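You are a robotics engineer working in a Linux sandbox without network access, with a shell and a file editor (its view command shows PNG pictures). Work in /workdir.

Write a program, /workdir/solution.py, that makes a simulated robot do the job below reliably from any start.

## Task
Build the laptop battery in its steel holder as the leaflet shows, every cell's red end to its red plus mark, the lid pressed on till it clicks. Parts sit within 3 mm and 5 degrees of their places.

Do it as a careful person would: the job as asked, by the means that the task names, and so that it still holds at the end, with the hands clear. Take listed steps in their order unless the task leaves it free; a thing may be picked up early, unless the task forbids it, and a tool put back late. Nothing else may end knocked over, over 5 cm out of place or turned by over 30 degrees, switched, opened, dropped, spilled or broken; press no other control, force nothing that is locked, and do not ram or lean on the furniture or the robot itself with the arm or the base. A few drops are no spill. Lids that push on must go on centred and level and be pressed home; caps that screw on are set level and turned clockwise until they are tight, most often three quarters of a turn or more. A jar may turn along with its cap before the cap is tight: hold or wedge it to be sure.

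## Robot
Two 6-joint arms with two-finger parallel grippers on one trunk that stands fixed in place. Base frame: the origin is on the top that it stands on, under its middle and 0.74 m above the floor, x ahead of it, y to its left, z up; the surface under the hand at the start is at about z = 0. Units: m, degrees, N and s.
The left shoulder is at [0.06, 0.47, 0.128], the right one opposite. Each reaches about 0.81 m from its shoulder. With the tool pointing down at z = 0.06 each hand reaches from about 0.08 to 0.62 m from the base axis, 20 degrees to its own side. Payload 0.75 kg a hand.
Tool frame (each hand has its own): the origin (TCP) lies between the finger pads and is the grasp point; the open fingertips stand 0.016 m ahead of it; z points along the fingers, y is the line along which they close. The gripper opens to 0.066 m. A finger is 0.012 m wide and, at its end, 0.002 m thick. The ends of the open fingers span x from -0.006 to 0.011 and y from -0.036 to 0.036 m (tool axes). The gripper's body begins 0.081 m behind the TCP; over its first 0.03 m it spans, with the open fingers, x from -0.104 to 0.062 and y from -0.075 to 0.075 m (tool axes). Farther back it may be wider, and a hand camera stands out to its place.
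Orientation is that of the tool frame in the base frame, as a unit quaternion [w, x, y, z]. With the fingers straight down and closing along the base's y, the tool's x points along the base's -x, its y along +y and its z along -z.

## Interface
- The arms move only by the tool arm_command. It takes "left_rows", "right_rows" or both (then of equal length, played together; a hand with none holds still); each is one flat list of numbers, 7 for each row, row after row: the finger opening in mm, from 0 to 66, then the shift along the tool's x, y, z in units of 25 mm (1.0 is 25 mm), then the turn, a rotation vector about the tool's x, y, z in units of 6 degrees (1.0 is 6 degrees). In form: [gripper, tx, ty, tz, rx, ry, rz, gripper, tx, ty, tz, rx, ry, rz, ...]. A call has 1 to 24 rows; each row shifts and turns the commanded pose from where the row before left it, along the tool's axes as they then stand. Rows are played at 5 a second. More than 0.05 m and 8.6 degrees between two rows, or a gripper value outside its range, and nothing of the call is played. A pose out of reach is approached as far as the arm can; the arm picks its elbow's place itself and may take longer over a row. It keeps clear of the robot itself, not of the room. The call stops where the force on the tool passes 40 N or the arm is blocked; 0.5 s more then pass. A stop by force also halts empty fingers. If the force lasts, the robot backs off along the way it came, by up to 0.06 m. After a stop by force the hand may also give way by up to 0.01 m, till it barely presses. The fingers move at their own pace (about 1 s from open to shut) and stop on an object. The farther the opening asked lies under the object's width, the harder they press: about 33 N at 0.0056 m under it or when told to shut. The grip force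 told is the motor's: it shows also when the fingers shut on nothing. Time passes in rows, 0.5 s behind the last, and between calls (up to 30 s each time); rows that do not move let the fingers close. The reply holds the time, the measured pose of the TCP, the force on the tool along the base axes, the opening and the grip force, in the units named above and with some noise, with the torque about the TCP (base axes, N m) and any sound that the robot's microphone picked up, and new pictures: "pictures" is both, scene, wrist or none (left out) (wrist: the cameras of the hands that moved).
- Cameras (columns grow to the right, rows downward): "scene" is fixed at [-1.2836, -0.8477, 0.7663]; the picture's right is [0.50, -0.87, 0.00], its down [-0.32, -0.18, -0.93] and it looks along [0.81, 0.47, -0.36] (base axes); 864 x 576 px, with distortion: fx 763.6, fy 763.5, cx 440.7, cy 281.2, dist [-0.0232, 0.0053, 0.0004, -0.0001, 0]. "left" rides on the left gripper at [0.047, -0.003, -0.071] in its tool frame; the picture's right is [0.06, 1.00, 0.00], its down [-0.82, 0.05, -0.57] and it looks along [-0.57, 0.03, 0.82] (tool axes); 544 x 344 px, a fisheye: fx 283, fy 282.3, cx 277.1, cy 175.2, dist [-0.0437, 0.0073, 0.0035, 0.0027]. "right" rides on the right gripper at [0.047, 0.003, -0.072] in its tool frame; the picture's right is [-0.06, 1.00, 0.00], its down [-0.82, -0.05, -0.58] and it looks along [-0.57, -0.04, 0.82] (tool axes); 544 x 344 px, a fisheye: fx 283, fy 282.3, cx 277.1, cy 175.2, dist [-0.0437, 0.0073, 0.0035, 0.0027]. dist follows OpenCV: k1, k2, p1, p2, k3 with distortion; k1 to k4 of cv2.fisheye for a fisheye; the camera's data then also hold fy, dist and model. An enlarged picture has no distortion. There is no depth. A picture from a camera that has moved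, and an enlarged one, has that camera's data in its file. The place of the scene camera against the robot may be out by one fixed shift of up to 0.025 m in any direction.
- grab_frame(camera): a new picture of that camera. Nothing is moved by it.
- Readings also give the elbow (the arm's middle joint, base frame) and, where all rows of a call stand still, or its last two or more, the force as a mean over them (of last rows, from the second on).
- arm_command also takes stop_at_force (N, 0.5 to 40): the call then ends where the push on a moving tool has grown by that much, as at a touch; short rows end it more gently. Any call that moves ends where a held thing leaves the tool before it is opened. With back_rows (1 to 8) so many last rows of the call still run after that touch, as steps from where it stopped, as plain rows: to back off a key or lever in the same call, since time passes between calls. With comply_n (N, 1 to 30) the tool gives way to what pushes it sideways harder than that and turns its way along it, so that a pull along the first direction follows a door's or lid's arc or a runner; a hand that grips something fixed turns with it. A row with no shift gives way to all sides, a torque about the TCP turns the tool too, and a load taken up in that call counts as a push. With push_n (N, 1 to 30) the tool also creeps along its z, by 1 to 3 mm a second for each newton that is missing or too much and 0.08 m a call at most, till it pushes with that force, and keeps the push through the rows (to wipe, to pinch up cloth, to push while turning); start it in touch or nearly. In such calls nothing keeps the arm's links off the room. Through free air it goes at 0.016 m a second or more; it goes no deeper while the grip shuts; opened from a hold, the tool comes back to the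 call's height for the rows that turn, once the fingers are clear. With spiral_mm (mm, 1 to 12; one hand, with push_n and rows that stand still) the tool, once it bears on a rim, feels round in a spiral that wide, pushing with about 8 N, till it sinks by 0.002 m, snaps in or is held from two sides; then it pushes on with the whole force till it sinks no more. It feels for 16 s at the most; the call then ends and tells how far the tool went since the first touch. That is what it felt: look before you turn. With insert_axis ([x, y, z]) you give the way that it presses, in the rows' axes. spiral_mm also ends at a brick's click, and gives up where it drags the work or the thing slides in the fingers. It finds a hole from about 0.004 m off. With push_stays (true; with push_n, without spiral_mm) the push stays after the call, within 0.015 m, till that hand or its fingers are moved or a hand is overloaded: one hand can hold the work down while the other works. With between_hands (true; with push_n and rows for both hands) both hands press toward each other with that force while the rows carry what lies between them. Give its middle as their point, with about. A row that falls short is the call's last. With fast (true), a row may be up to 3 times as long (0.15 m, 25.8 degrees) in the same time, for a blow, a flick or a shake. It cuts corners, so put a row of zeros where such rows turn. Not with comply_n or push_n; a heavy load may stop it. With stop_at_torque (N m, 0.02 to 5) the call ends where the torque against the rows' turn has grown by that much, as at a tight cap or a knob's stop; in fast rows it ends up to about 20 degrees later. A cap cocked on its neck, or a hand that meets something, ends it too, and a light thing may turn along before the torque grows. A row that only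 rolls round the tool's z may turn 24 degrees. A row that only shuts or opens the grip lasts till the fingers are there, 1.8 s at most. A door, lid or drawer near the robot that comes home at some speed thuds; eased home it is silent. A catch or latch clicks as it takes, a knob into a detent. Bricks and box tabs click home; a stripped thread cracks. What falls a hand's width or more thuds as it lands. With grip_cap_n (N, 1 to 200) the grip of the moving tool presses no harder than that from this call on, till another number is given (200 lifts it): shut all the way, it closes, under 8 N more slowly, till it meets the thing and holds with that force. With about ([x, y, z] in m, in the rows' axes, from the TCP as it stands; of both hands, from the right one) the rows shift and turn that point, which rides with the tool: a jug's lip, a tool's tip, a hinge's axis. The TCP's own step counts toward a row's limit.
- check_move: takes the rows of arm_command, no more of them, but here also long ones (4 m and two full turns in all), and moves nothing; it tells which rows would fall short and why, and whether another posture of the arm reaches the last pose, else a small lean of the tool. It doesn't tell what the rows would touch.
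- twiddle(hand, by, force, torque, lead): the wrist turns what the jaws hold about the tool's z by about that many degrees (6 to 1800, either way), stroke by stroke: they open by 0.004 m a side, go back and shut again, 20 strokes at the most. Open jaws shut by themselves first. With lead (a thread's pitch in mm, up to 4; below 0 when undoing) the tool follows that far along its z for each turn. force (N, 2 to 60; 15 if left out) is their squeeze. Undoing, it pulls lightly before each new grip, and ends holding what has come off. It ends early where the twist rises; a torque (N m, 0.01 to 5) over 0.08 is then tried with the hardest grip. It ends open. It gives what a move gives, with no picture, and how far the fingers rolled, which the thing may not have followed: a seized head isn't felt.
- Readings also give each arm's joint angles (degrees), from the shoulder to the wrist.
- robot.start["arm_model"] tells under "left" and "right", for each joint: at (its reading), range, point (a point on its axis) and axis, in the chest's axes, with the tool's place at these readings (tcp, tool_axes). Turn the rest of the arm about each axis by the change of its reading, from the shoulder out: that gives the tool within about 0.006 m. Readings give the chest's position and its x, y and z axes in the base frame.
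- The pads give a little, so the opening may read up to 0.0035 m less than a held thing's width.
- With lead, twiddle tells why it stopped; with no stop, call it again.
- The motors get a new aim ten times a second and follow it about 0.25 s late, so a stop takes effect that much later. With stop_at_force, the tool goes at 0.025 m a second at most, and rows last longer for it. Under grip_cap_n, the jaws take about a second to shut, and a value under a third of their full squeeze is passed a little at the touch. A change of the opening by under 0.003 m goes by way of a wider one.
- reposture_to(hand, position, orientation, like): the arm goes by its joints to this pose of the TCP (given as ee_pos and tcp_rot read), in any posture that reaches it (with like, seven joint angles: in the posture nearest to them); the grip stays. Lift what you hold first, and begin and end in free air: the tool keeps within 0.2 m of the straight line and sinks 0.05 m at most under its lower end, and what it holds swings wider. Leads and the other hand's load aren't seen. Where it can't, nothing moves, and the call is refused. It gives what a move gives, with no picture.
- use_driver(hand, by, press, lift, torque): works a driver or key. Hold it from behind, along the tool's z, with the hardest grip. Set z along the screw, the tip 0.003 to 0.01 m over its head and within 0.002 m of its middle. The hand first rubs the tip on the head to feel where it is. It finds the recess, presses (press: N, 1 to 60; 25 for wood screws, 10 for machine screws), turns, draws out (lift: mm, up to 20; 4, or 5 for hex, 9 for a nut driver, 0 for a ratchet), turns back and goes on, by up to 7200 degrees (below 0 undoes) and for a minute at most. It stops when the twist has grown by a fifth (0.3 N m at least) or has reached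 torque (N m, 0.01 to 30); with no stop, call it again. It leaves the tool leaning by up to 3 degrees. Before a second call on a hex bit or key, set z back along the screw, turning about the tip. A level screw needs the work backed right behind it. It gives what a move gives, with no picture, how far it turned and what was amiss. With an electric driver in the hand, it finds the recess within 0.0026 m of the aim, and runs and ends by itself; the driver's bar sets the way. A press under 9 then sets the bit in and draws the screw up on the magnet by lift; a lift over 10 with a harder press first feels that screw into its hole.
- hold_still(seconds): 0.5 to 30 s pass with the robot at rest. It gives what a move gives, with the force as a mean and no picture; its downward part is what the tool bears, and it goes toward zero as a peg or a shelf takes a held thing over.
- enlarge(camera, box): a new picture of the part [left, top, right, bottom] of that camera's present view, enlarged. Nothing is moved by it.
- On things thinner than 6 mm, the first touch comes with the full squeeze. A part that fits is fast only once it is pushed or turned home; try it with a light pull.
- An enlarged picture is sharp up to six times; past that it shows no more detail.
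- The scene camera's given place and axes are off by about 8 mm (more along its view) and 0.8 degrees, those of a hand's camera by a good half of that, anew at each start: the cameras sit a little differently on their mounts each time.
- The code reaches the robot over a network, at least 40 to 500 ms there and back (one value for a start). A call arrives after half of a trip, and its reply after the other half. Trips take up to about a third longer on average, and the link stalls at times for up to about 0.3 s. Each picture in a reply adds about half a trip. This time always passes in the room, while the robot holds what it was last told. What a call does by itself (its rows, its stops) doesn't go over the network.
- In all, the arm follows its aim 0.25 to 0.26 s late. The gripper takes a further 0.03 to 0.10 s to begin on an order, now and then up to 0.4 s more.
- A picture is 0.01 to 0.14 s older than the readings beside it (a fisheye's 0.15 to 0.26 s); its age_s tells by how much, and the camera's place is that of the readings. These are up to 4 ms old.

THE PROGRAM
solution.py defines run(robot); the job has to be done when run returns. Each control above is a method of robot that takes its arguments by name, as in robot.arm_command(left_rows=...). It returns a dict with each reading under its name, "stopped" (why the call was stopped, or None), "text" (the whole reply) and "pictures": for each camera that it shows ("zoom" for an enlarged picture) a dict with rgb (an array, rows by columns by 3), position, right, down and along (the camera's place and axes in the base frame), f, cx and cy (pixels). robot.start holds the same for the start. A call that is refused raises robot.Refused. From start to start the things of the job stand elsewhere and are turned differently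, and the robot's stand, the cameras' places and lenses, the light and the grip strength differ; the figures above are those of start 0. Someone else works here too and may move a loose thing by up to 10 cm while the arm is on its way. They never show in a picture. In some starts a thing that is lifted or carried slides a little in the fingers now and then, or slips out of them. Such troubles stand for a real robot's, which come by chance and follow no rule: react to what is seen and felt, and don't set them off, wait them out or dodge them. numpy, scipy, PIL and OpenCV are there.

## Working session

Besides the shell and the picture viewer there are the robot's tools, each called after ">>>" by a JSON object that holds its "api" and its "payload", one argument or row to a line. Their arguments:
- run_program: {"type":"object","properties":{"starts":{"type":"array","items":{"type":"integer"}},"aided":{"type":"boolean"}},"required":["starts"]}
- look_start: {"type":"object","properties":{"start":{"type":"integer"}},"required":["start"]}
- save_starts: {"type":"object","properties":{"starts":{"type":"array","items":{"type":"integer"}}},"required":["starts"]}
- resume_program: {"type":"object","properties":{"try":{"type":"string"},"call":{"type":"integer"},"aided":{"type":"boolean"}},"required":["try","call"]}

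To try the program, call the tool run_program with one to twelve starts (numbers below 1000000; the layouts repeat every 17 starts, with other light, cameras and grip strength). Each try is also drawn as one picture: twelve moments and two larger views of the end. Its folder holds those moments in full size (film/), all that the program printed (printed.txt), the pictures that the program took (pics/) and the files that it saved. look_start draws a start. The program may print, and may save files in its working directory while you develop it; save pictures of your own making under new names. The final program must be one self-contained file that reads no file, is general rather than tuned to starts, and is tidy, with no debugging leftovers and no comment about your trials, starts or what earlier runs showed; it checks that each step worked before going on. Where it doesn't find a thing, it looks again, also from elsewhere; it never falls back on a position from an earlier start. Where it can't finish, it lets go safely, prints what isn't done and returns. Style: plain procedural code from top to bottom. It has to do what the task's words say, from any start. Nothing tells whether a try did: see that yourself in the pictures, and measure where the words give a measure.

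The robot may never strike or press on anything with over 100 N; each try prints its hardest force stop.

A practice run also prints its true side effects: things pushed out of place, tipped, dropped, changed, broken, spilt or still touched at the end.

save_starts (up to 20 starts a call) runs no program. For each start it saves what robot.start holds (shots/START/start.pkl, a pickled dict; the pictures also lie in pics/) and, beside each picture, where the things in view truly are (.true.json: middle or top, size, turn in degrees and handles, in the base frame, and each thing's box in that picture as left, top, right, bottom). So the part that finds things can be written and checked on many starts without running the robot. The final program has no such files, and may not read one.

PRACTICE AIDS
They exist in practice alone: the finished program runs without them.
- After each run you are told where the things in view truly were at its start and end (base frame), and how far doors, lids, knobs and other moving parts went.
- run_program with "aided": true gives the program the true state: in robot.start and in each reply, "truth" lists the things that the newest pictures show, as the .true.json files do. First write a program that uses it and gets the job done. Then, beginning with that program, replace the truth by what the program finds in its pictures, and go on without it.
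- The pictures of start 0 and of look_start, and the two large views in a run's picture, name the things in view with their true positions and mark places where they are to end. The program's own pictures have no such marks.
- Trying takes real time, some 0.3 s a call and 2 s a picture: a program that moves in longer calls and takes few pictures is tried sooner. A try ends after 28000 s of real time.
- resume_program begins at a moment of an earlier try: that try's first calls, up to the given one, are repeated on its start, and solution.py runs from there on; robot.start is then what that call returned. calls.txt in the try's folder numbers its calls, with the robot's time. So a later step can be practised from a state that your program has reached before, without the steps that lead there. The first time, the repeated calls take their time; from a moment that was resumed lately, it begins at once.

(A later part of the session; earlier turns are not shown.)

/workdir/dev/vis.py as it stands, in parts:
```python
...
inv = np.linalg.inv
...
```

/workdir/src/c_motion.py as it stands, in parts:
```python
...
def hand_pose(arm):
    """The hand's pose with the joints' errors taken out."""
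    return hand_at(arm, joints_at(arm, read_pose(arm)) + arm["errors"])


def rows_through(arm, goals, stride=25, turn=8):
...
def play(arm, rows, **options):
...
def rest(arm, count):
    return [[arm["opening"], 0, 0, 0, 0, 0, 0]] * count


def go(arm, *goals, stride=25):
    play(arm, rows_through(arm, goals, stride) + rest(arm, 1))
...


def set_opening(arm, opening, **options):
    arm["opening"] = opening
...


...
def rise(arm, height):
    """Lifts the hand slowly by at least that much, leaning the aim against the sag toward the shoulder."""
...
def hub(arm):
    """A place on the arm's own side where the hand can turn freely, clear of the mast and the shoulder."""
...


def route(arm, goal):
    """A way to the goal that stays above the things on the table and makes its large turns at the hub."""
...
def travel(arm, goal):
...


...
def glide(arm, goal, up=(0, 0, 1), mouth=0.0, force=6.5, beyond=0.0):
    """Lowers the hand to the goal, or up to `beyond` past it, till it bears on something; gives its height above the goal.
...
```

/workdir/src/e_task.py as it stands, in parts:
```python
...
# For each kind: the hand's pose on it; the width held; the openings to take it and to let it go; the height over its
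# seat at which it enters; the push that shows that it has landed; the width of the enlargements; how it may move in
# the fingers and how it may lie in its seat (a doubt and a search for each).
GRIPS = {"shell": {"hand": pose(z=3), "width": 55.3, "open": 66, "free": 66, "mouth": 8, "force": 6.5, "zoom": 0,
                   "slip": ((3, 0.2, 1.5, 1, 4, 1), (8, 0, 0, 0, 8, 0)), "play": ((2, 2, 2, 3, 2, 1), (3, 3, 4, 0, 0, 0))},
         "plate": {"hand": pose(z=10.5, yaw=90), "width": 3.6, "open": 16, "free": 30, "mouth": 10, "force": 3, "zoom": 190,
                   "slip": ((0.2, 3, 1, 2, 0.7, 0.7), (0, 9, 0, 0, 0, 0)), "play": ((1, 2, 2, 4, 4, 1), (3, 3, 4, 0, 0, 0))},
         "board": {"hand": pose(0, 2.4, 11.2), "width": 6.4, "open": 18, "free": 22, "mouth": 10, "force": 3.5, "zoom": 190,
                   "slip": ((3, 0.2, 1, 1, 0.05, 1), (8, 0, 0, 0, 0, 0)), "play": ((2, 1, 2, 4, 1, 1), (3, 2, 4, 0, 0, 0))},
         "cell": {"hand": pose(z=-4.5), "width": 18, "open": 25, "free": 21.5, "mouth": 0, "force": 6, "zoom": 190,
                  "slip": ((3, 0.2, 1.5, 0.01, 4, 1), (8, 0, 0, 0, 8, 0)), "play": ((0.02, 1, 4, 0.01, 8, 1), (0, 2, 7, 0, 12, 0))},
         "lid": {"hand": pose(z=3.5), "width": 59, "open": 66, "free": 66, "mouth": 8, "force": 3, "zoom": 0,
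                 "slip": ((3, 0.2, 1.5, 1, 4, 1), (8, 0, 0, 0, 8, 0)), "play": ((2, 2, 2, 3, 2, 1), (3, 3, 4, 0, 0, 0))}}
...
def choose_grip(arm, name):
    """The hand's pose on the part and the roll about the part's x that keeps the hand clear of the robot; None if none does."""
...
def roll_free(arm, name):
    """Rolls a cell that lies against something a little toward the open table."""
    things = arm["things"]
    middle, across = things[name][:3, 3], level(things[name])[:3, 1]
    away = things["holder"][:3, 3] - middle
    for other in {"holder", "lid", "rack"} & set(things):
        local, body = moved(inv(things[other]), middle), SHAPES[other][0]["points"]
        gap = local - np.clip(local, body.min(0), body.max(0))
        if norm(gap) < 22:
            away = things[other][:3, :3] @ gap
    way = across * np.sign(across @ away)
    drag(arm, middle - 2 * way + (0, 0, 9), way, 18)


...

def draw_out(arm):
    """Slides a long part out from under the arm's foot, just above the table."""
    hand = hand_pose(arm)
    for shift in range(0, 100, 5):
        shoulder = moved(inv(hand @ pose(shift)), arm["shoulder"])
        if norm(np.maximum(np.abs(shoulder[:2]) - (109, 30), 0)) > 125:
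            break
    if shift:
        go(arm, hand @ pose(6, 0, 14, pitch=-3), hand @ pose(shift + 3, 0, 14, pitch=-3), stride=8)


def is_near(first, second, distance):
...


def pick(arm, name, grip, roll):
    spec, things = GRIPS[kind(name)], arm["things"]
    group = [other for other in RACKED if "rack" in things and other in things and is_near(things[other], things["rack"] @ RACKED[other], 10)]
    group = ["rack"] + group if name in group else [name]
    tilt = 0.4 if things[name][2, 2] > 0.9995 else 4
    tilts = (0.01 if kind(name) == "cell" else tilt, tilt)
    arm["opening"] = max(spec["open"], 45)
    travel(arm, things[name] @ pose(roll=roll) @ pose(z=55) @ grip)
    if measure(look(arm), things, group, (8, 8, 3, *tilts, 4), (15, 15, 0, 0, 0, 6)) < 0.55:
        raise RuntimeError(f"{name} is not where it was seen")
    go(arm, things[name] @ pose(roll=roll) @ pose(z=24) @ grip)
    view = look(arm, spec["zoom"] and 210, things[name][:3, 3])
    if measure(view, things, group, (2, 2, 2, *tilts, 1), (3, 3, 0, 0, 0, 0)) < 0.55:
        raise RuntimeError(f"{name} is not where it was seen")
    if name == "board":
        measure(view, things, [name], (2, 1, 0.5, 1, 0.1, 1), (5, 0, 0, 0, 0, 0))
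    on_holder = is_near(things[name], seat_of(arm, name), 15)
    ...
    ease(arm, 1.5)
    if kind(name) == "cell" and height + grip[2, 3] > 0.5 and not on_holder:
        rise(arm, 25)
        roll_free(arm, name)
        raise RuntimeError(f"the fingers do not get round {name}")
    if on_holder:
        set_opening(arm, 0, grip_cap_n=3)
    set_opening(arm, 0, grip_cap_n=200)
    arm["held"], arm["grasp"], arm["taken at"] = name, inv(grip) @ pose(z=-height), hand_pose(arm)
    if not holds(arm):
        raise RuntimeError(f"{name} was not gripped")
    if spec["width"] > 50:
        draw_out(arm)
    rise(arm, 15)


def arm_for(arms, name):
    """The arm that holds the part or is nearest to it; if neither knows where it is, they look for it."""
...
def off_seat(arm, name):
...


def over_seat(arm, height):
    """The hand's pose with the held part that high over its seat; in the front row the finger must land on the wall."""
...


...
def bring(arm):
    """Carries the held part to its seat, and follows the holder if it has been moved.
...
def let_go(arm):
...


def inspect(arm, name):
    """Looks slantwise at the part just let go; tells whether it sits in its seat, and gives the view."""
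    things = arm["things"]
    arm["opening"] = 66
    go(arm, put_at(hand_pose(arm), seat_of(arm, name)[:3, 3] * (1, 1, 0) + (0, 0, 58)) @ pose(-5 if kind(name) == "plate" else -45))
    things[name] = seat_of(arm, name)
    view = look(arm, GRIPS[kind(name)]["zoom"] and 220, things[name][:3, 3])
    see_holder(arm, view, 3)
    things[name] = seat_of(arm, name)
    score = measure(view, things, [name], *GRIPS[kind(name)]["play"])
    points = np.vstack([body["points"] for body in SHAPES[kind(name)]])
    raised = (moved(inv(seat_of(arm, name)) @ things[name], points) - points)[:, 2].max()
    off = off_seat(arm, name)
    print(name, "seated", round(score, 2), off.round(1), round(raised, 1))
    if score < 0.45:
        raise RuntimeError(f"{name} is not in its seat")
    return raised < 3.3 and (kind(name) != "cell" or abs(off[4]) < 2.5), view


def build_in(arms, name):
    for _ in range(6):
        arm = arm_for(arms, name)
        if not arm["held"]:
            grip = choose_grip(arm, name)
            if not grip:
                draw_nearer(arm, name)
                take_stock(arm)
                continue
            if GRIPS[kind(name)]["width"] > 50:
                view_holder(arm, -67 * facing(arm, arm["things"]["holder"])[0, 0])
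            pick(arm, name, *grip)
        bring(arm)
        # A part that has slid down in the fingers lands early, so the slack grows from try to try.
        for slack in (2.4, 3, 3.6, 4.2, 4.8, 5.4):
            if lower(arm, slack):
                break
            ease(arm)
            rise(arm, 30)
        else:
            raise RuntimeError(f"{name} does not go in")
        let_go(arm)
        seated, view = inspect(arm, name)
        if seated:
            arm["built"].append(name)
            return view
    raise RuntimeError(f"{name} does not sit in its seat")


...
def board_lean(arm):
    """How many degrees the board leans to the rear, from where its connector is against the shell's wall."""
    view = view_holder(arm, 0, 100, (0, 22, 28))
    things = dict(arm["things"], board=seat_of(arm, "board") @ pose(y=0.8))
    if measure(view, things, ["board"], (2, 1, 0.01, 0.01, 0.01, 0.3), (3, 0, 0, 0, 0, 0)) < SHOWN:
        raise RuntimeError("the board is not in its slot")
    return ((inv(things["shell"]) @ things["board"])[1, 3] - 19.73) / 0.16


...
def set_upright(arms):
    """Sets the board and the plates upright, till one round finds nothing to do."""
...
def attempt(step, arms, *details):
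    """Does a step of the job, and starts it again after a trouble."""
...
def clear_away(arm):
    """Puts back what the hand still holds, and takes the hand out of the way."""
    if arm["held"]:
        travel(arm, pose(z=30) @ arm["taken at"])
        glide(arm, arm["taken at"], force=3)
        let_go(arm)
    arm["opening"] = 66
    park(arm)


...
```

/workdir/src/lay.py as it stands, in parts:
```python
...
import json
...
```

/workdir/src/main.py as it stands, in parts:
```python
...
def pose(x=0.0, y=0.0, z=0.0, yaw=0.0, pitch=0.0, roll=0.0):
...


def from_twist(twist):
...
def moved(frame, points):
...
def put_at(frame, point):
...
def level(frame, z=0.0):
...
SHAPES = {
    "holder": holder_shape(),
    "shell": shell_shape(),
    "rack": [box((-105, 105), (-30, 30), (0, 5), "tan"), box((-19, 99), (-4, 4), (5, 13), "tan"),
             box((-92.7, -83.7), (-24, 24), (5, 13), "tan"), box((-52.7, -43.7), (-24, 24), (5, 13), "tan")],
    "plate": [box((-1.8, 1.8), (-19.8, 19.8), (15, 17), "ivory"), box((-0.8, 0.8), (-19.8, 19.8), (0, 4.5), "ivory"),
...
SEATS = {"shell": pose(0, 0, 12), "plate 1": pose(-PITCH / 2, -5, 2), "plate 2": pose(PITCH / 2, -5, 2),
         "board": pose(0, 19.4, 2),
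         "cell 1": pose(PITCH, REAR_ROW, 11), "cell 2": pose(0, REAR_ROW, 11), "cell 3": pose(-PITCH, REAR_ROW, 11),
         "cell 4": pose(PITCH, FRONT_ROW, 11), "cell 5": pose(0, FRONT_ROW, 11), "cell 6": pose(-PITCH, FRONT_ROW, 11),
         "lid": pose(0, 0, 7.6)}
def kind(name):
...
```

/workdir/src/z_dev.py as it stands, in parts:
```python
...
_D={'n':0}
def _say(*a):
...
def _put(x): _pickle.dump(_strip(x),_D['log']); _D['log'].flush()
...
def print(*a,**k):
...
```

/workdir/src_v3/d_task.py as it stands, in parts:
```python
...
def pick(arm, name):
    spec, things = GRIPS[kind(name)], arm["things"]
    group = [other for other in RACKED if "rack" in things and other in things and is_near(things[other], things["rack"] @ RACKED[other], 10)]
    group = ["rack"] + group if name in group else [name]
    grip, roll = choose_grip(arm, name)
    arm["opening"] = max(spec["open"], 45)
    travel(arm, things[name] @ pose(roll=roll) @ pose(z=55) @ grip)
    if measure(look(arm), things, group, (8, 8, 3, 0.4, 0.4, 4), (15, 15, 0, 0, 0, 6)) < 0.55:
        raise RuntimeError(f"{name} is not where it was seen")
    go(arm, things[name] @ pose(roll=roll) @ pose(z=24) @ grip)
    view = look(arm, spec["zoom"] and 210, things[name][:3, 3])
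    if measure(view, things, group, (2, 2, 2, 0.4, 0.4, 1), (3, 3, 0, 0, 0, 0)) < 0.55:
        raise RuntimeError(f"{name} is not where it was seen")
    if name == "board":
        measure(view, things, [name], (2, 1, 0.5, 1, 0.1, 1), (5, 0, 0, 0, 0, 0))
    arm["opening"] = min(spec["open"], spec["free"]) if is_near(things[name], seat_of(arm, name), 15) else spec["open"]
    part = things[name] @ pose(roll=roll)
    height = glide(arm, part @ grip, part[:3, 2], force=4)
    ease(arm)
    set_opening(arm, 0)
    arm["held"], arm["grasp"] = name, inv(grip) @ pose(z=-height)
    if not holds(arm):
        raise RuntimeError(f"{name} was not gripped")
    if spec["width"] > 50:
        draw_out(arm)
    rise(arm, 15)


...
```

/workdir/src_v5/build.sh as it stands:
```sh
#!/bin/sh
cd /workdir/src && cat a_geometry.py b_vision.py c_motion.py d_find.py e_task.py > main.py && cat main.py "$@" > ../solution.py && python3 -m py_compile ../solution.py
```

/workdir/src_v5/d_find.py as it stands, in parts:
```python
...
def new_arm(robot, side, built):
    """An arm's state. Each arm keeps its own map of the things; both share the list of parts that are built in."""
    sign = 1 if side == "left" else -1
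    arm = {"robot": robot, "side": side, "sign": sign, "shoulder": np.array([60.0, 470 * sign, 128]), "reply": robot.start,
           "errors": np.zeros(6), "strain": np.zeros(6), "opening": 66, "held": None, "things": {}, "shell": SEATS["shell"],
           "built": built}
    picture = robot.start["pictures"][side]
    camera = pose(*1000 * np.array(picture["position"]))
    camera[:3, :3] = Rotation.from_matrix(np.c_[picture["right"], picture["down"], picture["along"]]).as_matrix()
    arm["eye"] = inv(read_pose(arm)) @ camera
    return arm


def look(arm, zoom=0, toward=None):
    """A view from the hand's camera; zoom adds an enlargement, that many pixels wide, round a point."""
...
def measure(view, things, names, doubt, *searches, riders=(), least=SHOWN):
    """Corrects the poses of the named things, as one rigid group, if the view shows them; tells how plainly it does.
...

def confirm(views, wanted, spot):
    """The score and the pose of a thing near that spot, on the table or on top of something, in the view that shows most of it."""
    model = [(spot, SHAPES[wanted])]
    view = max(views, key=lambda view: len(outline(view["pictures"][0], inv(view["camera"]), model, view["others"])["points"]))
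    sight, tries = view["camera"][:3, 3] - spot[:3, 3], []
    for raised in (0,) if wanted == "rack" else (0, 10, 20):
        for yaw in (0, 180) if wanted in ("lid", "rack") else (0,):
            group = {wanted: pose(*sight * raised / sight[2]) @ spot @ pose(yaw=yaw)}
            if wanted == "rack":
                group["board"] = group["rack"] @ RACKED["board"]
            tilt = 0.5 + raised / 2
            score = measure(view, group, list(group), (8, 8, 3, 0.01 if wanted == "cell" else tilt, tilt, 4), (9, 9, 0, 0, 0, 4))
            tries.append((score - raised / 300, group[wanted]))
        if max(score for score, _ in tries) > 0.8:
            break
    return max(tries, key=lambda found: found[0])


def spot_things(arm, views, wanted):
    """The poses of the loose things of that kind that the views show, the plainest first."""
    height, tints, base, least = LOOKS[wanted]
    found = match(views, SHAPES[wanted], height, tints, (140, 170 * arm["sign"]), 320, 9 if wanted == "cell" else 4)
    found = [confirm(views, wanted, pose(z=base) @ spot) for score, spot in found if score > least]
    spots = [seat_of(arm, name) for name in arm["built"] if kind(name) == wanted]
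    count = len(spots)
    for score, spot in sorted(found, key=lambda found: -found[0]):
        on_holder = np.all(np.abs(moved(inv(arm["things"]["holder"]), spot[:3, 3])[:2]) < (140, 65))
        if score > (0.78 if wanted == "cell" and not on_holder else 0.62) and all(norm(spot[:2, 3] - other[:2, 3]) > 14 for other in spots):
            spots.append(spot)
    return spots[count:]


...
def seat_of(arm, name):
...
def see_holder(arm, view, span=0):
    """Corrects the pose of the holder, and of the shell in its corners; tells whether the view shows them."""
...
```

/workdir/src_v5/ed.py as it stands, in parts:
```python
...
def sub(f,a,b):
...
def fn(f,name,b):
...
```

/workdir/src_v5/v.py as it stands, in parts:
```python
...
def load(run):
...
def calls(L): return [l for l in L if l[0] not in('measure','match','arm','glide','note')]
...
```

View /workdir/pics/m1.png

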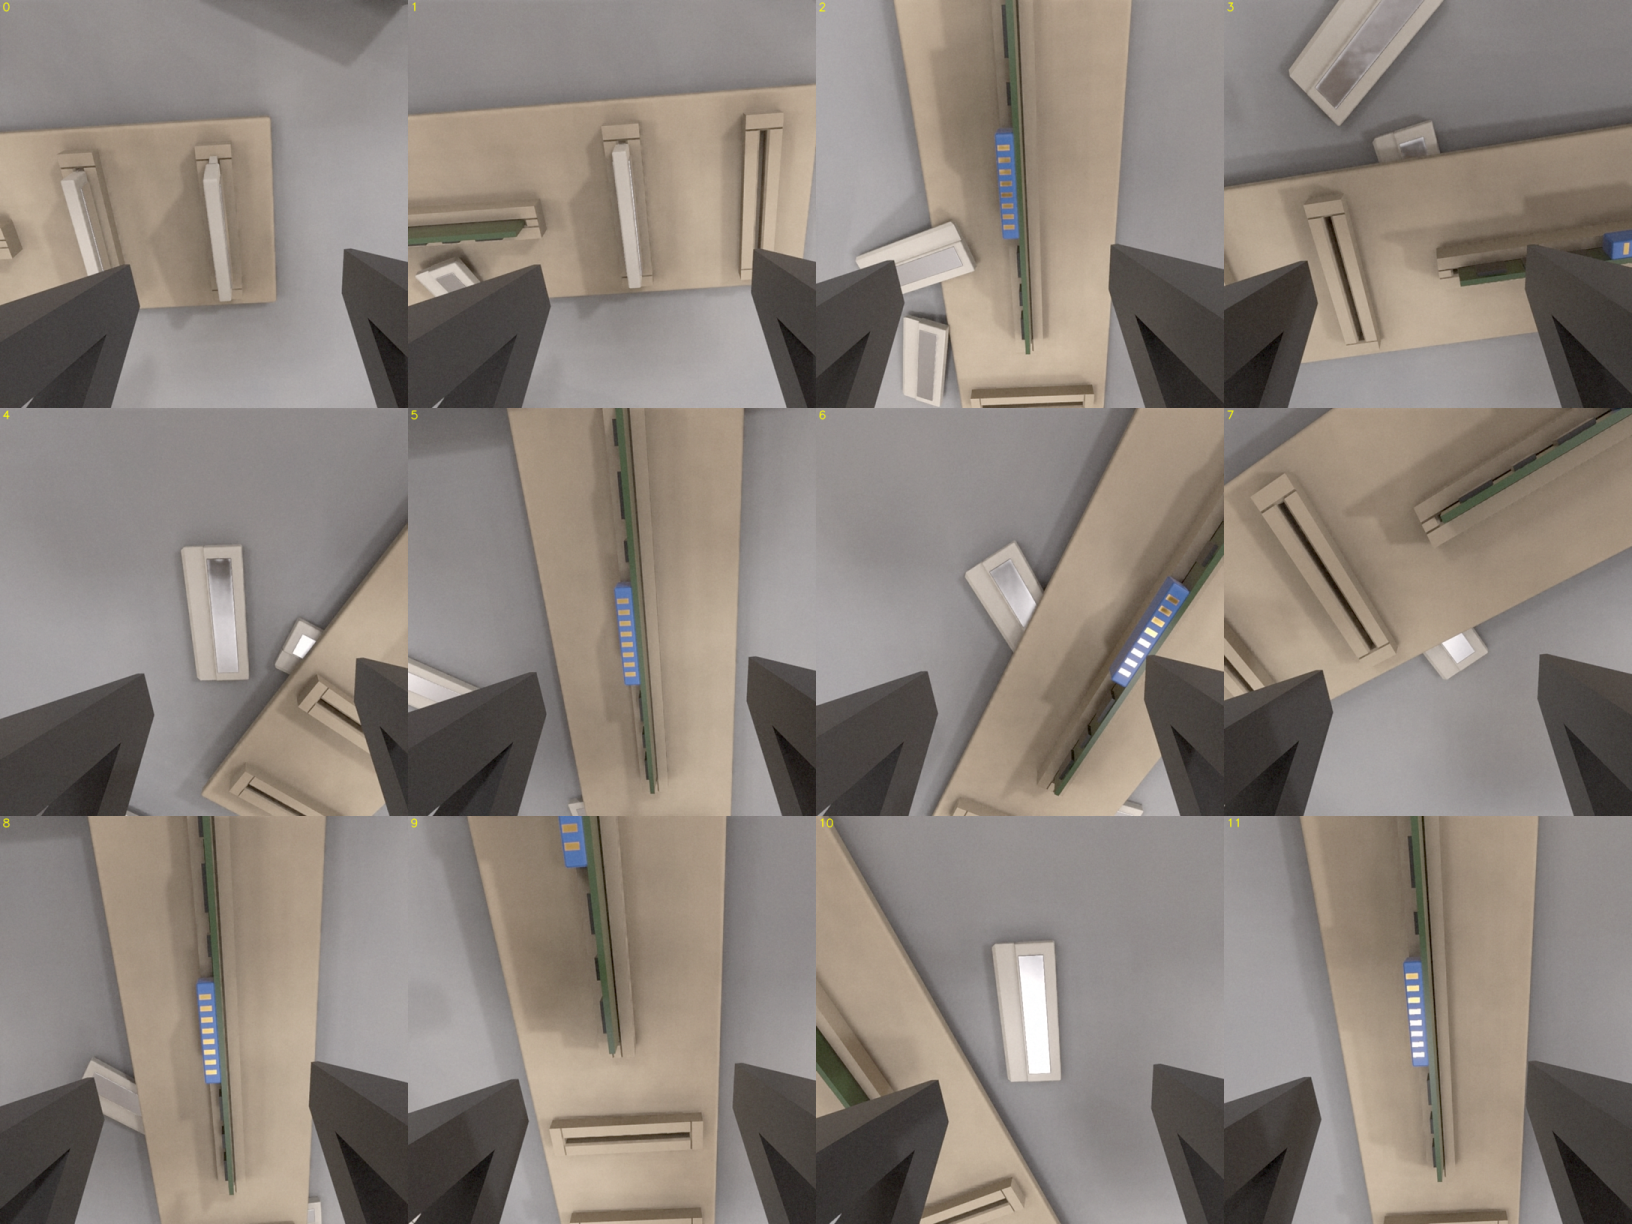

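```bash
cd /workdir; grep -h "lid seated\|shell seated" runs/032_*/dev.txt | cut -c1-120; grep -v "TEXT\|match" runs/032_start34/dev.txt | grep -n -A12 "board seated" | head -40 | cut -c1-150
```

```text
117 PRINT shell seated 0.97 [-1.   0.1 -0.8  0.4 -0.1 -0.1] -0.3 | (0,0,z18,t0)
122 PRINT shell seated 0.98 [ 0.   0.2 -0.3  0.8  0.  -0.2] 0.2 | (-0,1,z18,t0)
930 PRINT lid seated 1.0 [-1.7 -0.4  1.1  0.6  0.2  0.2] 1.9 | (0,0,z29,t0)
964 PRINT lid seated 1.0 [-2.2 -0.9 -0.   0.6  0.1 -0.1] 0.6 | (-1,-0,z28,t0)
107 PRINT shell seated 0.97 [-0.9  0.  -0.7  0.4  0.   0.2] -0.5 | (-1,-0,z18,t0)
1024 PRINT lid seated 0.99 [ 1.1 -0.5  1.5 -0.1  0.5  0. ] 2.6 | (2,-1,z30,t1)
1057 PRINT lid seated 0.99 [-1.3 -0.3 -0.  -0.4  0.1 -0. ] 0.4 | (-1,-0,z28,t0)
106 PRINT shell seated 0.97 [-0.5 -0.  -0.1  0.6 -0.1  0.1] 0.4 | (-0,-0,z18,t0)
1016 PRINT lid seated 1.0 [-1.1  0.7  1.6  0.1 -0.   0.2] 1.7 | (0,1,z29,t0)
1052 PRINT lid seated 1.0 [-0.7  0.1  0.4  0.2 -0.1  0.2] 0.6 | (-0,-0,z28,t0)
143 PRINT shell seated 0.97 [-0.7 -0.1 -0.3  0.5  0.1 -0. ] 0.1 | (-0,-1,z18,t0)
112 PRINT shell seated 0.97 [-1.  -0.6 -0.6  0.2  0.  -0. ] -0.5 | (0,0,z18,t0)
1273 PRINT lid seated 0.99 [-1.1 -0.5  0.8 -0.2  0.1 -0.1] 1.0 | (-1,0,z29,t0)
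1310 PRINT lid seated 1.0 [ 0.2 -0.2 -0.3 -0.2  0.  -0. ] -0.1 | (1,-0,z28,t0)
108 PRINT shell seated 0.98 [-0.6  0.  -0.5  0.2  0.1 -0.2] -0.3 | (0,0,z18,t0)
926 PRINT lid seated 0.98 [-0.2 -0.   1.3 -0.2  0.2  0.1] 1.7 | (-0,-1,z29,t0)
965 PRINT lid seated 0.98 [-0.  -0.   0.  -0.2  0.2  0.1] 0.4 | (-0,-1,z28,t0)
109 PRINT shell seated 0.97 [-1.2  0.  -0.1  0.9 -0.2  0. ] 0.6 | (0,0,z18,t0)
108 PRINT shell seated 0.97 [-0.1 -0.2 -0.5  0.2  0.  -0. ] -0.4 | (0,-1,z18,t0)
109 PRINT shell seated 0.97 [-1.   0.7 -0.3  0.5 -0.  -0.1] -0.1 | (-1,0,z18,t0)
909 PRINT lid seated 1.0 [-1.5 -0.5  1.2  0.2 -0.  -0.1] 1.3 | (0,0,z29,t0)
944 PRINT lid seated 1.0 [-0.9 -0.8  0.4  0.2 -0.   0.1] 0.6 | (0,0,z28,t0)
111 PRINT shell seated 0.96 [-0.9 -0.6 -0.3  0.1 -0.1 -0. ] -0.1 | (-1,-0,z18,t0)
1047 PRINT lid seated 1.0 [-1.2  0.3  1.4 -0.3  0.1  0.1] 1.7 | (-1,-0,z29,t0)
1081 PRINT lid seated 1.0 [-0.7  0.2  0.3 -0.3  0.   0.1] 0.5 | (0,0,z28,t0)
234:374 PRINT board seated 0.41 [ 0.1  0.3  0.3 -3.6 -0.1 -0. ] 0.5 | (1,3,z22,t7)
235-374 PRINT trouble board is not in its seat | 
236-385 measure lid 1 0.99 [ 1.2  1.2 -3.7 -0.  -0.1  0.3] 0.0s
237-385 measure lid 1 0.60 [-1.2 -1.2 -3.7  0.   0.1  0.3] 0.0s
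238-385 measure lid 1 0.14 [-0. -0.  0.  0.  0.  0.] 0.0s
239-385 measure lid 1 0.08 [0. 0. 0. 0. 0. 0.] 0.0s
240-385 measure lid 1 0.13 [0. 0. 0. 0. 0. 0.] 0.0s
241-385 measure lid 1 0.09 [0. 0. 0. 0. 0. 0.] 0.0s
242-385 measure lid 1 0.19 [0. 0. 0. 0. 0. 0.] 0.0s
243-385 measure lid 1 0.09 [0. 0. 0. 0. 0. 0.] 0.0s
244-385 measure lid 1 0.54 [ 0.7 -5.  -1.3 -0.   0.   0.9] 0.0s
245-385 measure lid 1 0.58 [-0.7  5.  -1.2 -0.  -0.   0.9] 0.0s
246-385 measure lid 1 0.44 [-1.1 -0.8 -0.9  2.4  2.5 -0.3] 0.0s
```

```bash
cd /workdir/src; cat > q.py <<'E'
from v import *
for run,n,w in (('32:38',169,'plate'),('32:42',247,'board'),('26:22',435,'plate')):
    C=calls(load(run)); side='left' if 'left_rows' in C[n][1] else 'right'
    print(run,C[n][2]['stopped'],C[n][2][side+'_ee_pos'],C[n+1][2].get('heard'))
    k=0
    for m in range(n,n+30):
        r=C[m][2]
        if 'truth' in r and r.get('pictures'):
            print(m,[(x['name'][-5:],(1000*np.array(x['centre'])).round().tolist(),x['yaw'],x['tilt']) for x in r['truth'] if w in x['name'] or 'holder' in x['name']]); k+=1
            if k>4: break
E
python3 -W ignore q.py; python3 -W ignore lay.py | head -20
```

```text
32:38 stopped in row 19 (right hand): the held thing left the tool; the commanded pose is now the measured one [0.1334, 0.0595, 0.094] None
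174 [('older', [145.0, 18.0, 9.0], -74.0, 0), ('plate', [222.0, 47.0, 2.0], -69.0, 90), ('plate', [219.0, -261.0, 14.0], -74.0, 0)]
176 [('older', [145.0, 18.0, 9.0], -74.0, 0), ('plate', [222.0, 47.0, 2.0], -69.0, 90), ('plate', [219.0, -261.0, 14.0], -74.0, 0)]
178 [('older', [145.0, 18.0, 9.0], -74.0, 0), ('plate', [222.0, 47.0, 2.0], -69.0, 90), ('plate', [219.0, -261.0, 14.0], -74.0, 0)]
180 [('older', [145.0, 18.0, 9.0], -74.0, 0), ('plate', [222.0, 47.0, 2.0], -69.0, 90), ('plate', [219.0, -261.0, 14.0], -74.0, 0)]
182 [('older', [145.0, 18.0, 9.0], -74.0, 0), ('plate', [222.0, 47.0, 2.0], -69.0, 90), ('plate', [219.0, -261.0, 14.0], -74.0, 0)]
32:42 stopped in row 15 (right hand): the held thing left the tool; the commanded pose is now the measured one [0.1621, -0.1936, 0.089] None
251 [('older', [152.0, 14.0, 9.0], -96.0, 0), ('board', [161.0, -228.0, 11.0], -91.0, 22)]
253 [('older', [152.0, 14.0, 9.0], -96.0, 0), ('board', [161.0, -228.0, 11.0], -91.0, 22)]
255 [('older', [152.0, 14.0, 9.0], -96.0, 0), ('board', [161.0, -228.0, 11.0], -91.0, 22)]
257 [('older', [152.0, 14.0, 9.0], -96.0, 0), ('board', [161.0, -228.0, 11.0], -91.0, 22)]
259 [('older', [152.0, 14.0, 9.0], -96.0, 0), ('board', [161.0, -228.0, 11.0], -91.0, 22)]
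26:22 stopped in row 4 (right hand): the held thing left the tool; the commanded pose is now the measured one [0.1296, -0.0086, 0.091] None
440 [('older', [129.0, 31.0, 9.0], -89.0, 0), ('plate', [123.0, 66.0, 23.0], -89.0, 0), ('plate', [126.0, -68.0, 25.0], 2.0, 89)]
442 [('older', [129.0, 31.0, 9.0], -89.0, 0), ('plate', [123.0, 66.0, 23.0], -89.0, 0), ('plate', [126.0, -68.0, 25.0], 2.0, 89)]
444 [('older', [129.0, 31.0, 9.0], -89.0, 0), ('plate', [123.0, 66.0, 23.0], -89.0, 0), ('plate', [126.0, -68.0, 25.0], 2.0, 89)]
446 [('older', [129.0, 31.0, 9.0], -89.0, 0), ('plate', [123.0, 66.0, 23.0], -89.0, 0), ('plate', [126.0, -68.0, 25.0], 2.0, 89)]
448 [('older', [129.0, 31.0, 9.0], -89.0, 0), ('plate', [123.0, 66.0, 23.0], -89.0, 0), ('plate', [126.0, -68.0, 25.0], 2.0, 89)]
0 hold(151,20,-74) shell(197,68) c(11,141) leaf(415,-91,-102)
1 hold(178,-45,78) c(106,134) c(6,133)
2 hold(138,7,-99) shell(186,73) board(146,138) c(44,127) lid(194,27) leaf(355,-67,-87)
3 hold(142,8,-76) c(42,141) lid(189,26) leaf(387,-50,-85)
4 hold(145,18,-74) shell(202,42) c(90,108) lid(180,39) leaf(438,-34,-99)
5 hold(129,31,-89) shell(170,55) board(169,122) c(60,125) c(39,125)
6 hold(122,22,-88) shell(192,24) board(147,117) c(22,132) c(78,132)
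7 hold(147,21,-71) c(41,161) leaf(411,-115,-78)
8 hold(152,14,-96) shell(186,73) c(19,133) c(79,133) lid(186,23) leaf(407,-81,-91)
9 hold(165,-52,113) c(92,121) c(7,121) c(7,172)
10 hold(157,23,-81) c(1,157) leaf(398,121,-100)
11 hold(143,21,-101) shell(173,92) board(125,152) c(30,135) c(70,134)
12 hold(142,12,-103) shell(187,38) c(18,172) lid(182,26) leaf(411,56,-83)
13 hold(149,19,-102) board(116,152) c(17,134) lid(174,34) leaf(415,-46,-72)
14 hold(150,-2,-70) shell(195,82) board(89,182) c(34,168) lid(190,33) leaf(410,28,-91)
15 hold(157,24,-72) c(87,150) c(12,152) leaf(407,-66,-83)
16 hold(158,19,-114) board(131,145) c(49,136) lid(203,15) leaf(440,-13,-95)
```

```bash
cd /workdir; cp -r src src_v6; cd src; cat > q.py <<'E'
from ed import *
sub('e_task.py','- 19.73) / 0.16','- 19.59) / 0.155')
sub('e_task.py','(15, 15, 0, 0, 0, 6)) < 0.55:','(15, 15, 0, 0, 0, 6)) < 0.4:')
sub('d_find.py','def confirm(views, wanted, spot):','''def gap_to(things, name, point):
    """The level way from a thing's outline to the point; zero if the point is over the thing."""
    local, body = moved(inv(things[name]), point), SHAPES[kind(name)][0]["points"]
    return things[name][:3, :3] @ ((local - np.clip(local, body.min(0), body.max(0))) * (1, 1, 0))


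def confirm(views, things, wanted, spot):''')
sub('d_find.py','''    for raised in (0,) if wanted == "rack" else (0, 10, 20):''','''    on_top = any(not gap_to(things, name, spot[:3, 3]).any() for name in ("holder", "lid") if name in things)
    for raised in (0,) if wanted == "rack" else (0, 10, 20)[on_top:]:''')
sub('d_find.py','confirm(views, wanted, pose(z=base) @ spot)','confirm(views, arm["things"], wanted, pose(z=base) @ spot)')
sub('d_find.py','''np.all(np.abs(moved(inv(arm["things"]["holder"]), spot[:3, 3])[:2]) < (140, 65))''','''norm(gap_to(arm["things"], "holder", spot[:3, 3])) < 16''')
sub('e_task.py','''        local, body = moved(inv(things[other]), middle), SHAPES[other][0]["points"]
        gap = local - np.clip(local, body.min(0), body.max(0))
        if norm(gap) < 22:
            away = things[other][:3, :3] @ gap
''','''        if 0 < norm(gap_to(things, other, middle)) < 22:
            away = gap_to(things, other, middle)
''')
sub('e_task.py','''the width of the enlargements; how it may move in
# the fingers and how it may lie in its seat (a doubt and a search for each).''','''the width of the enlargements; how far behind the
# seat the hand stands to look at it; how it may move in the fingers and lie in its seat (a doubt and a search for each).''')
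sub('e_task.py','"force": 6.5, "zoom": 0,','"force": 6.5, "zoom": 0, "backs": (67, 20),')
sub('e_task.py','"force": 3, "zoom": 190,','"force": 3, "zoom": 190, "backs": (5, 30),')
sub('e_task.py','"force": 3.5, "zoom": 190,','"force": 3.5, "zoom": 190, "backs": (45, 10),')
sub('e_task.py','"force": 6, "zoom": 190,','"force": 6, "zoom": 190, "backs": (45, 10),')
sub('e_task.py','"force": 3, "zoom": 0,','"force": 3, "zoom": 0, "backs": (67, 20),')
fn('e_task.py','inspect','''
def inspect(arm, name):
    """Looks slantwise at the part just let go; tells whether it sits in its seat, and gives the view."""
    things, spec = arm["things"], GRIPS[kind(name)]
    arm["opening"] = 66
    for back in spec["backs"]:
        go(arm, put_at(hand_pose(arm), seat_of(arm, name)[:3, 3] * (1, 1, 0) + (0, 0, 58)) @ pose(-back))
        things[name] = seat_of(arm, name)
        view = look(arm, spec["zoom"] and 220, things[name][:3, 3])
        see_holder(arm, view, 3)
        things[name] = seat_of(arm, name)
        if measure(view, things, [name], *spec["play"]) > 0.45:
            off, points = off_seat(arm, name), np.vstack([body["points"] for body in SHAPES[kind(name)]])
            raised = (moved(from_twist(off), points) - points)[:, 2].max()
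            print(name, "seated", off.round(1), round(raised, 1))
            return raised < (2.3 if name == "lid" else 3.3) and (kind(name) != "cell" or abs(off[4]) < 2.5), view
    raise RuntimeError(f"{name} is not in its seat")


def put_back(arm):
    """Lays the held part down where it was first taken."""
    home = arm["homes"][arm["held"]] @ inv(arm["grasp"])
    travel(arm, pose(z=30) @ home)
    glide(arm, home, force=3)
    arm["things"][arm["held"]] = arm["homes"][arm["held"]]
    let_go(arm)
''')
sub('e_task.py','''    arm["held"], arm["grasp"], arm["taken at"] = name, inv(grip) @ pose(z=-height), hand_pose(arm)
''','''    arm["held"], arm["grasp"] = name, inv(grip) @ pose(z=-height)
''')
sub('e_task.py','''        draw_out(arm)
    rise(arm, 15)''','''        draw_out(arm)
    arm["homes"].setdefault(name, level(hand_pose(arm) @ arm["grasp"], part[2, 3]))
    rise(arm, 15)''')
sub('e_task.py','''        travel(arm, pose(z=30) @ arm["taken at"])
        glide(arm, arm["taken at"], force=3)
        let_go(arm)
''','''        put_back(arm)
''')
sub('d_find.py','''            "errors"'''[1:]+''': np.zeros(6), "strain": np.zeros(6), "opening": 66, "held": None, "things": {}, "shell": SEATS["shell"],
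           "built": built}''','''           "errors": np.zeros(6), "strain": np.zeros(6), "opening": 66, "held": None, "things": {}, "homes": {},
           "shell": SEATS["shell"], "built": built}''')
sub('e_task.py','''            pick(arm, name, *grip)
        bring(arm)''','''            pick(arm, name, *grip)
            if name == "lid" and is_near(arm["things"][name], seat_of(arm, name), 60):
                put_back(arm)
                set_upright(arms)
                continue
        bring(arm)''')
E
python3 q.py; cat > e12.py <<'E'
def _tp(word): return [x for x in _D['truth'] if word in x['name']]
def _drop(arm,name,rng):
    u=rng.random()
    if u<.3: goals=route(arm,over_seat(arm,48))+[over_seat(arm,rng.uniform(20,48))]
    else: goals=route(arm,over_seat(arm,48))
    rows=rows_through(arm,goals); k=len(rows) if u<.3 else rng.integers(1,len(rows)) if u<.7 else len(rows)-rng.integers(1,7)
    rows+=rest(arm,3)
    for r in rows[k:]: r[0]=24
    arm['opening']=24
    try: play(arm,rows[:k+4])
    except RuntimeError as e: _say(e)
    _say('PRINT induced drop',name,k,len(rows)-3,hand_pose(arm)[:3,3]); set_opening(arm,24); arm['held']=None
def _run(robot):
    built=[]; arms=[new_arm(robot,s,built) for s in ('left','right')]; rng=np.random.default_rng(int(1e7*robot.start['left_ee_pos'][0]))
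    for arm in arms: go(arm, pose(220, 330 * arm["sign"], 210), pose(220, 330 * arm["sign"], 200, -90 * arm["sign"]))
    for arm in list(arms): attempt(get_ready,arms,arm)
    attempt(build_in,arms,'shell'); both=rng.random()<.4
    for name in ('plate 1','plate 2','board'):
        if both and name!='board': attempt(build_in,arms,name); continue
        try:
            arm=arm_for(arms,name); pick(arm,name,*choose_grip(arm,name)); _drop(arm,name,rng)
        except RuntimeError as e: _say(e); set_opening(arm,24); arm['held']=None
        p=hand_pose(arm)[:3,3]; rise(arm,20); arm['things'].pop(name,None); T={}
        views=[]
        arm["opening"] = 66
        travel(arm, pose(z=110) @ hub(arm))
        for x, y in ((220, 250), (170, 330), (60, 270), (170, 130), (150, 30)):
            go(arm, pose(x, y * arm["sign"], 200, -90 * arm["sign"], min(20, 10 + y / 10))); views.append(look(arm))
            T.update({tuple(x['centre']):x for x in _D['truth']})
        _put(('note',dict(survey=name,views=views,truth=list(T.values()),p=p,arm=arm),None))
        X=[x for x in T.values() if kind(name) in x['name']]; _say('TR',[((1000*np.array(x['centre'])).round().tolist(),x['yaw'],x['tilt']) for x in X])
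        X=[x for x in X if x['tilt']>12 or name=='board']
        for x in X:
            c=1000*np.array(x['centre']); yaw=x['yaw']+(90 if name!='board' else 0); yaw=(yaw+90*arm['sign']+90)%180-90-90*arm['sign']
            for g in (pose(c[0],c[1],c[2]+55,-90*arm['sign']),pose(c[0],c[1],c[2]+30,yaw)):
                try:
                    travel(arm,g); v=look(arm,250,c); _put(('note',dict(view=v,truth=x,close=name,things=dict(arm['things'])),None))
                except RuntimeError as e: _say(e)
            rise(arm,20)
E
./build.sh z_dev.py e12.py
```

```text
(no output)
```

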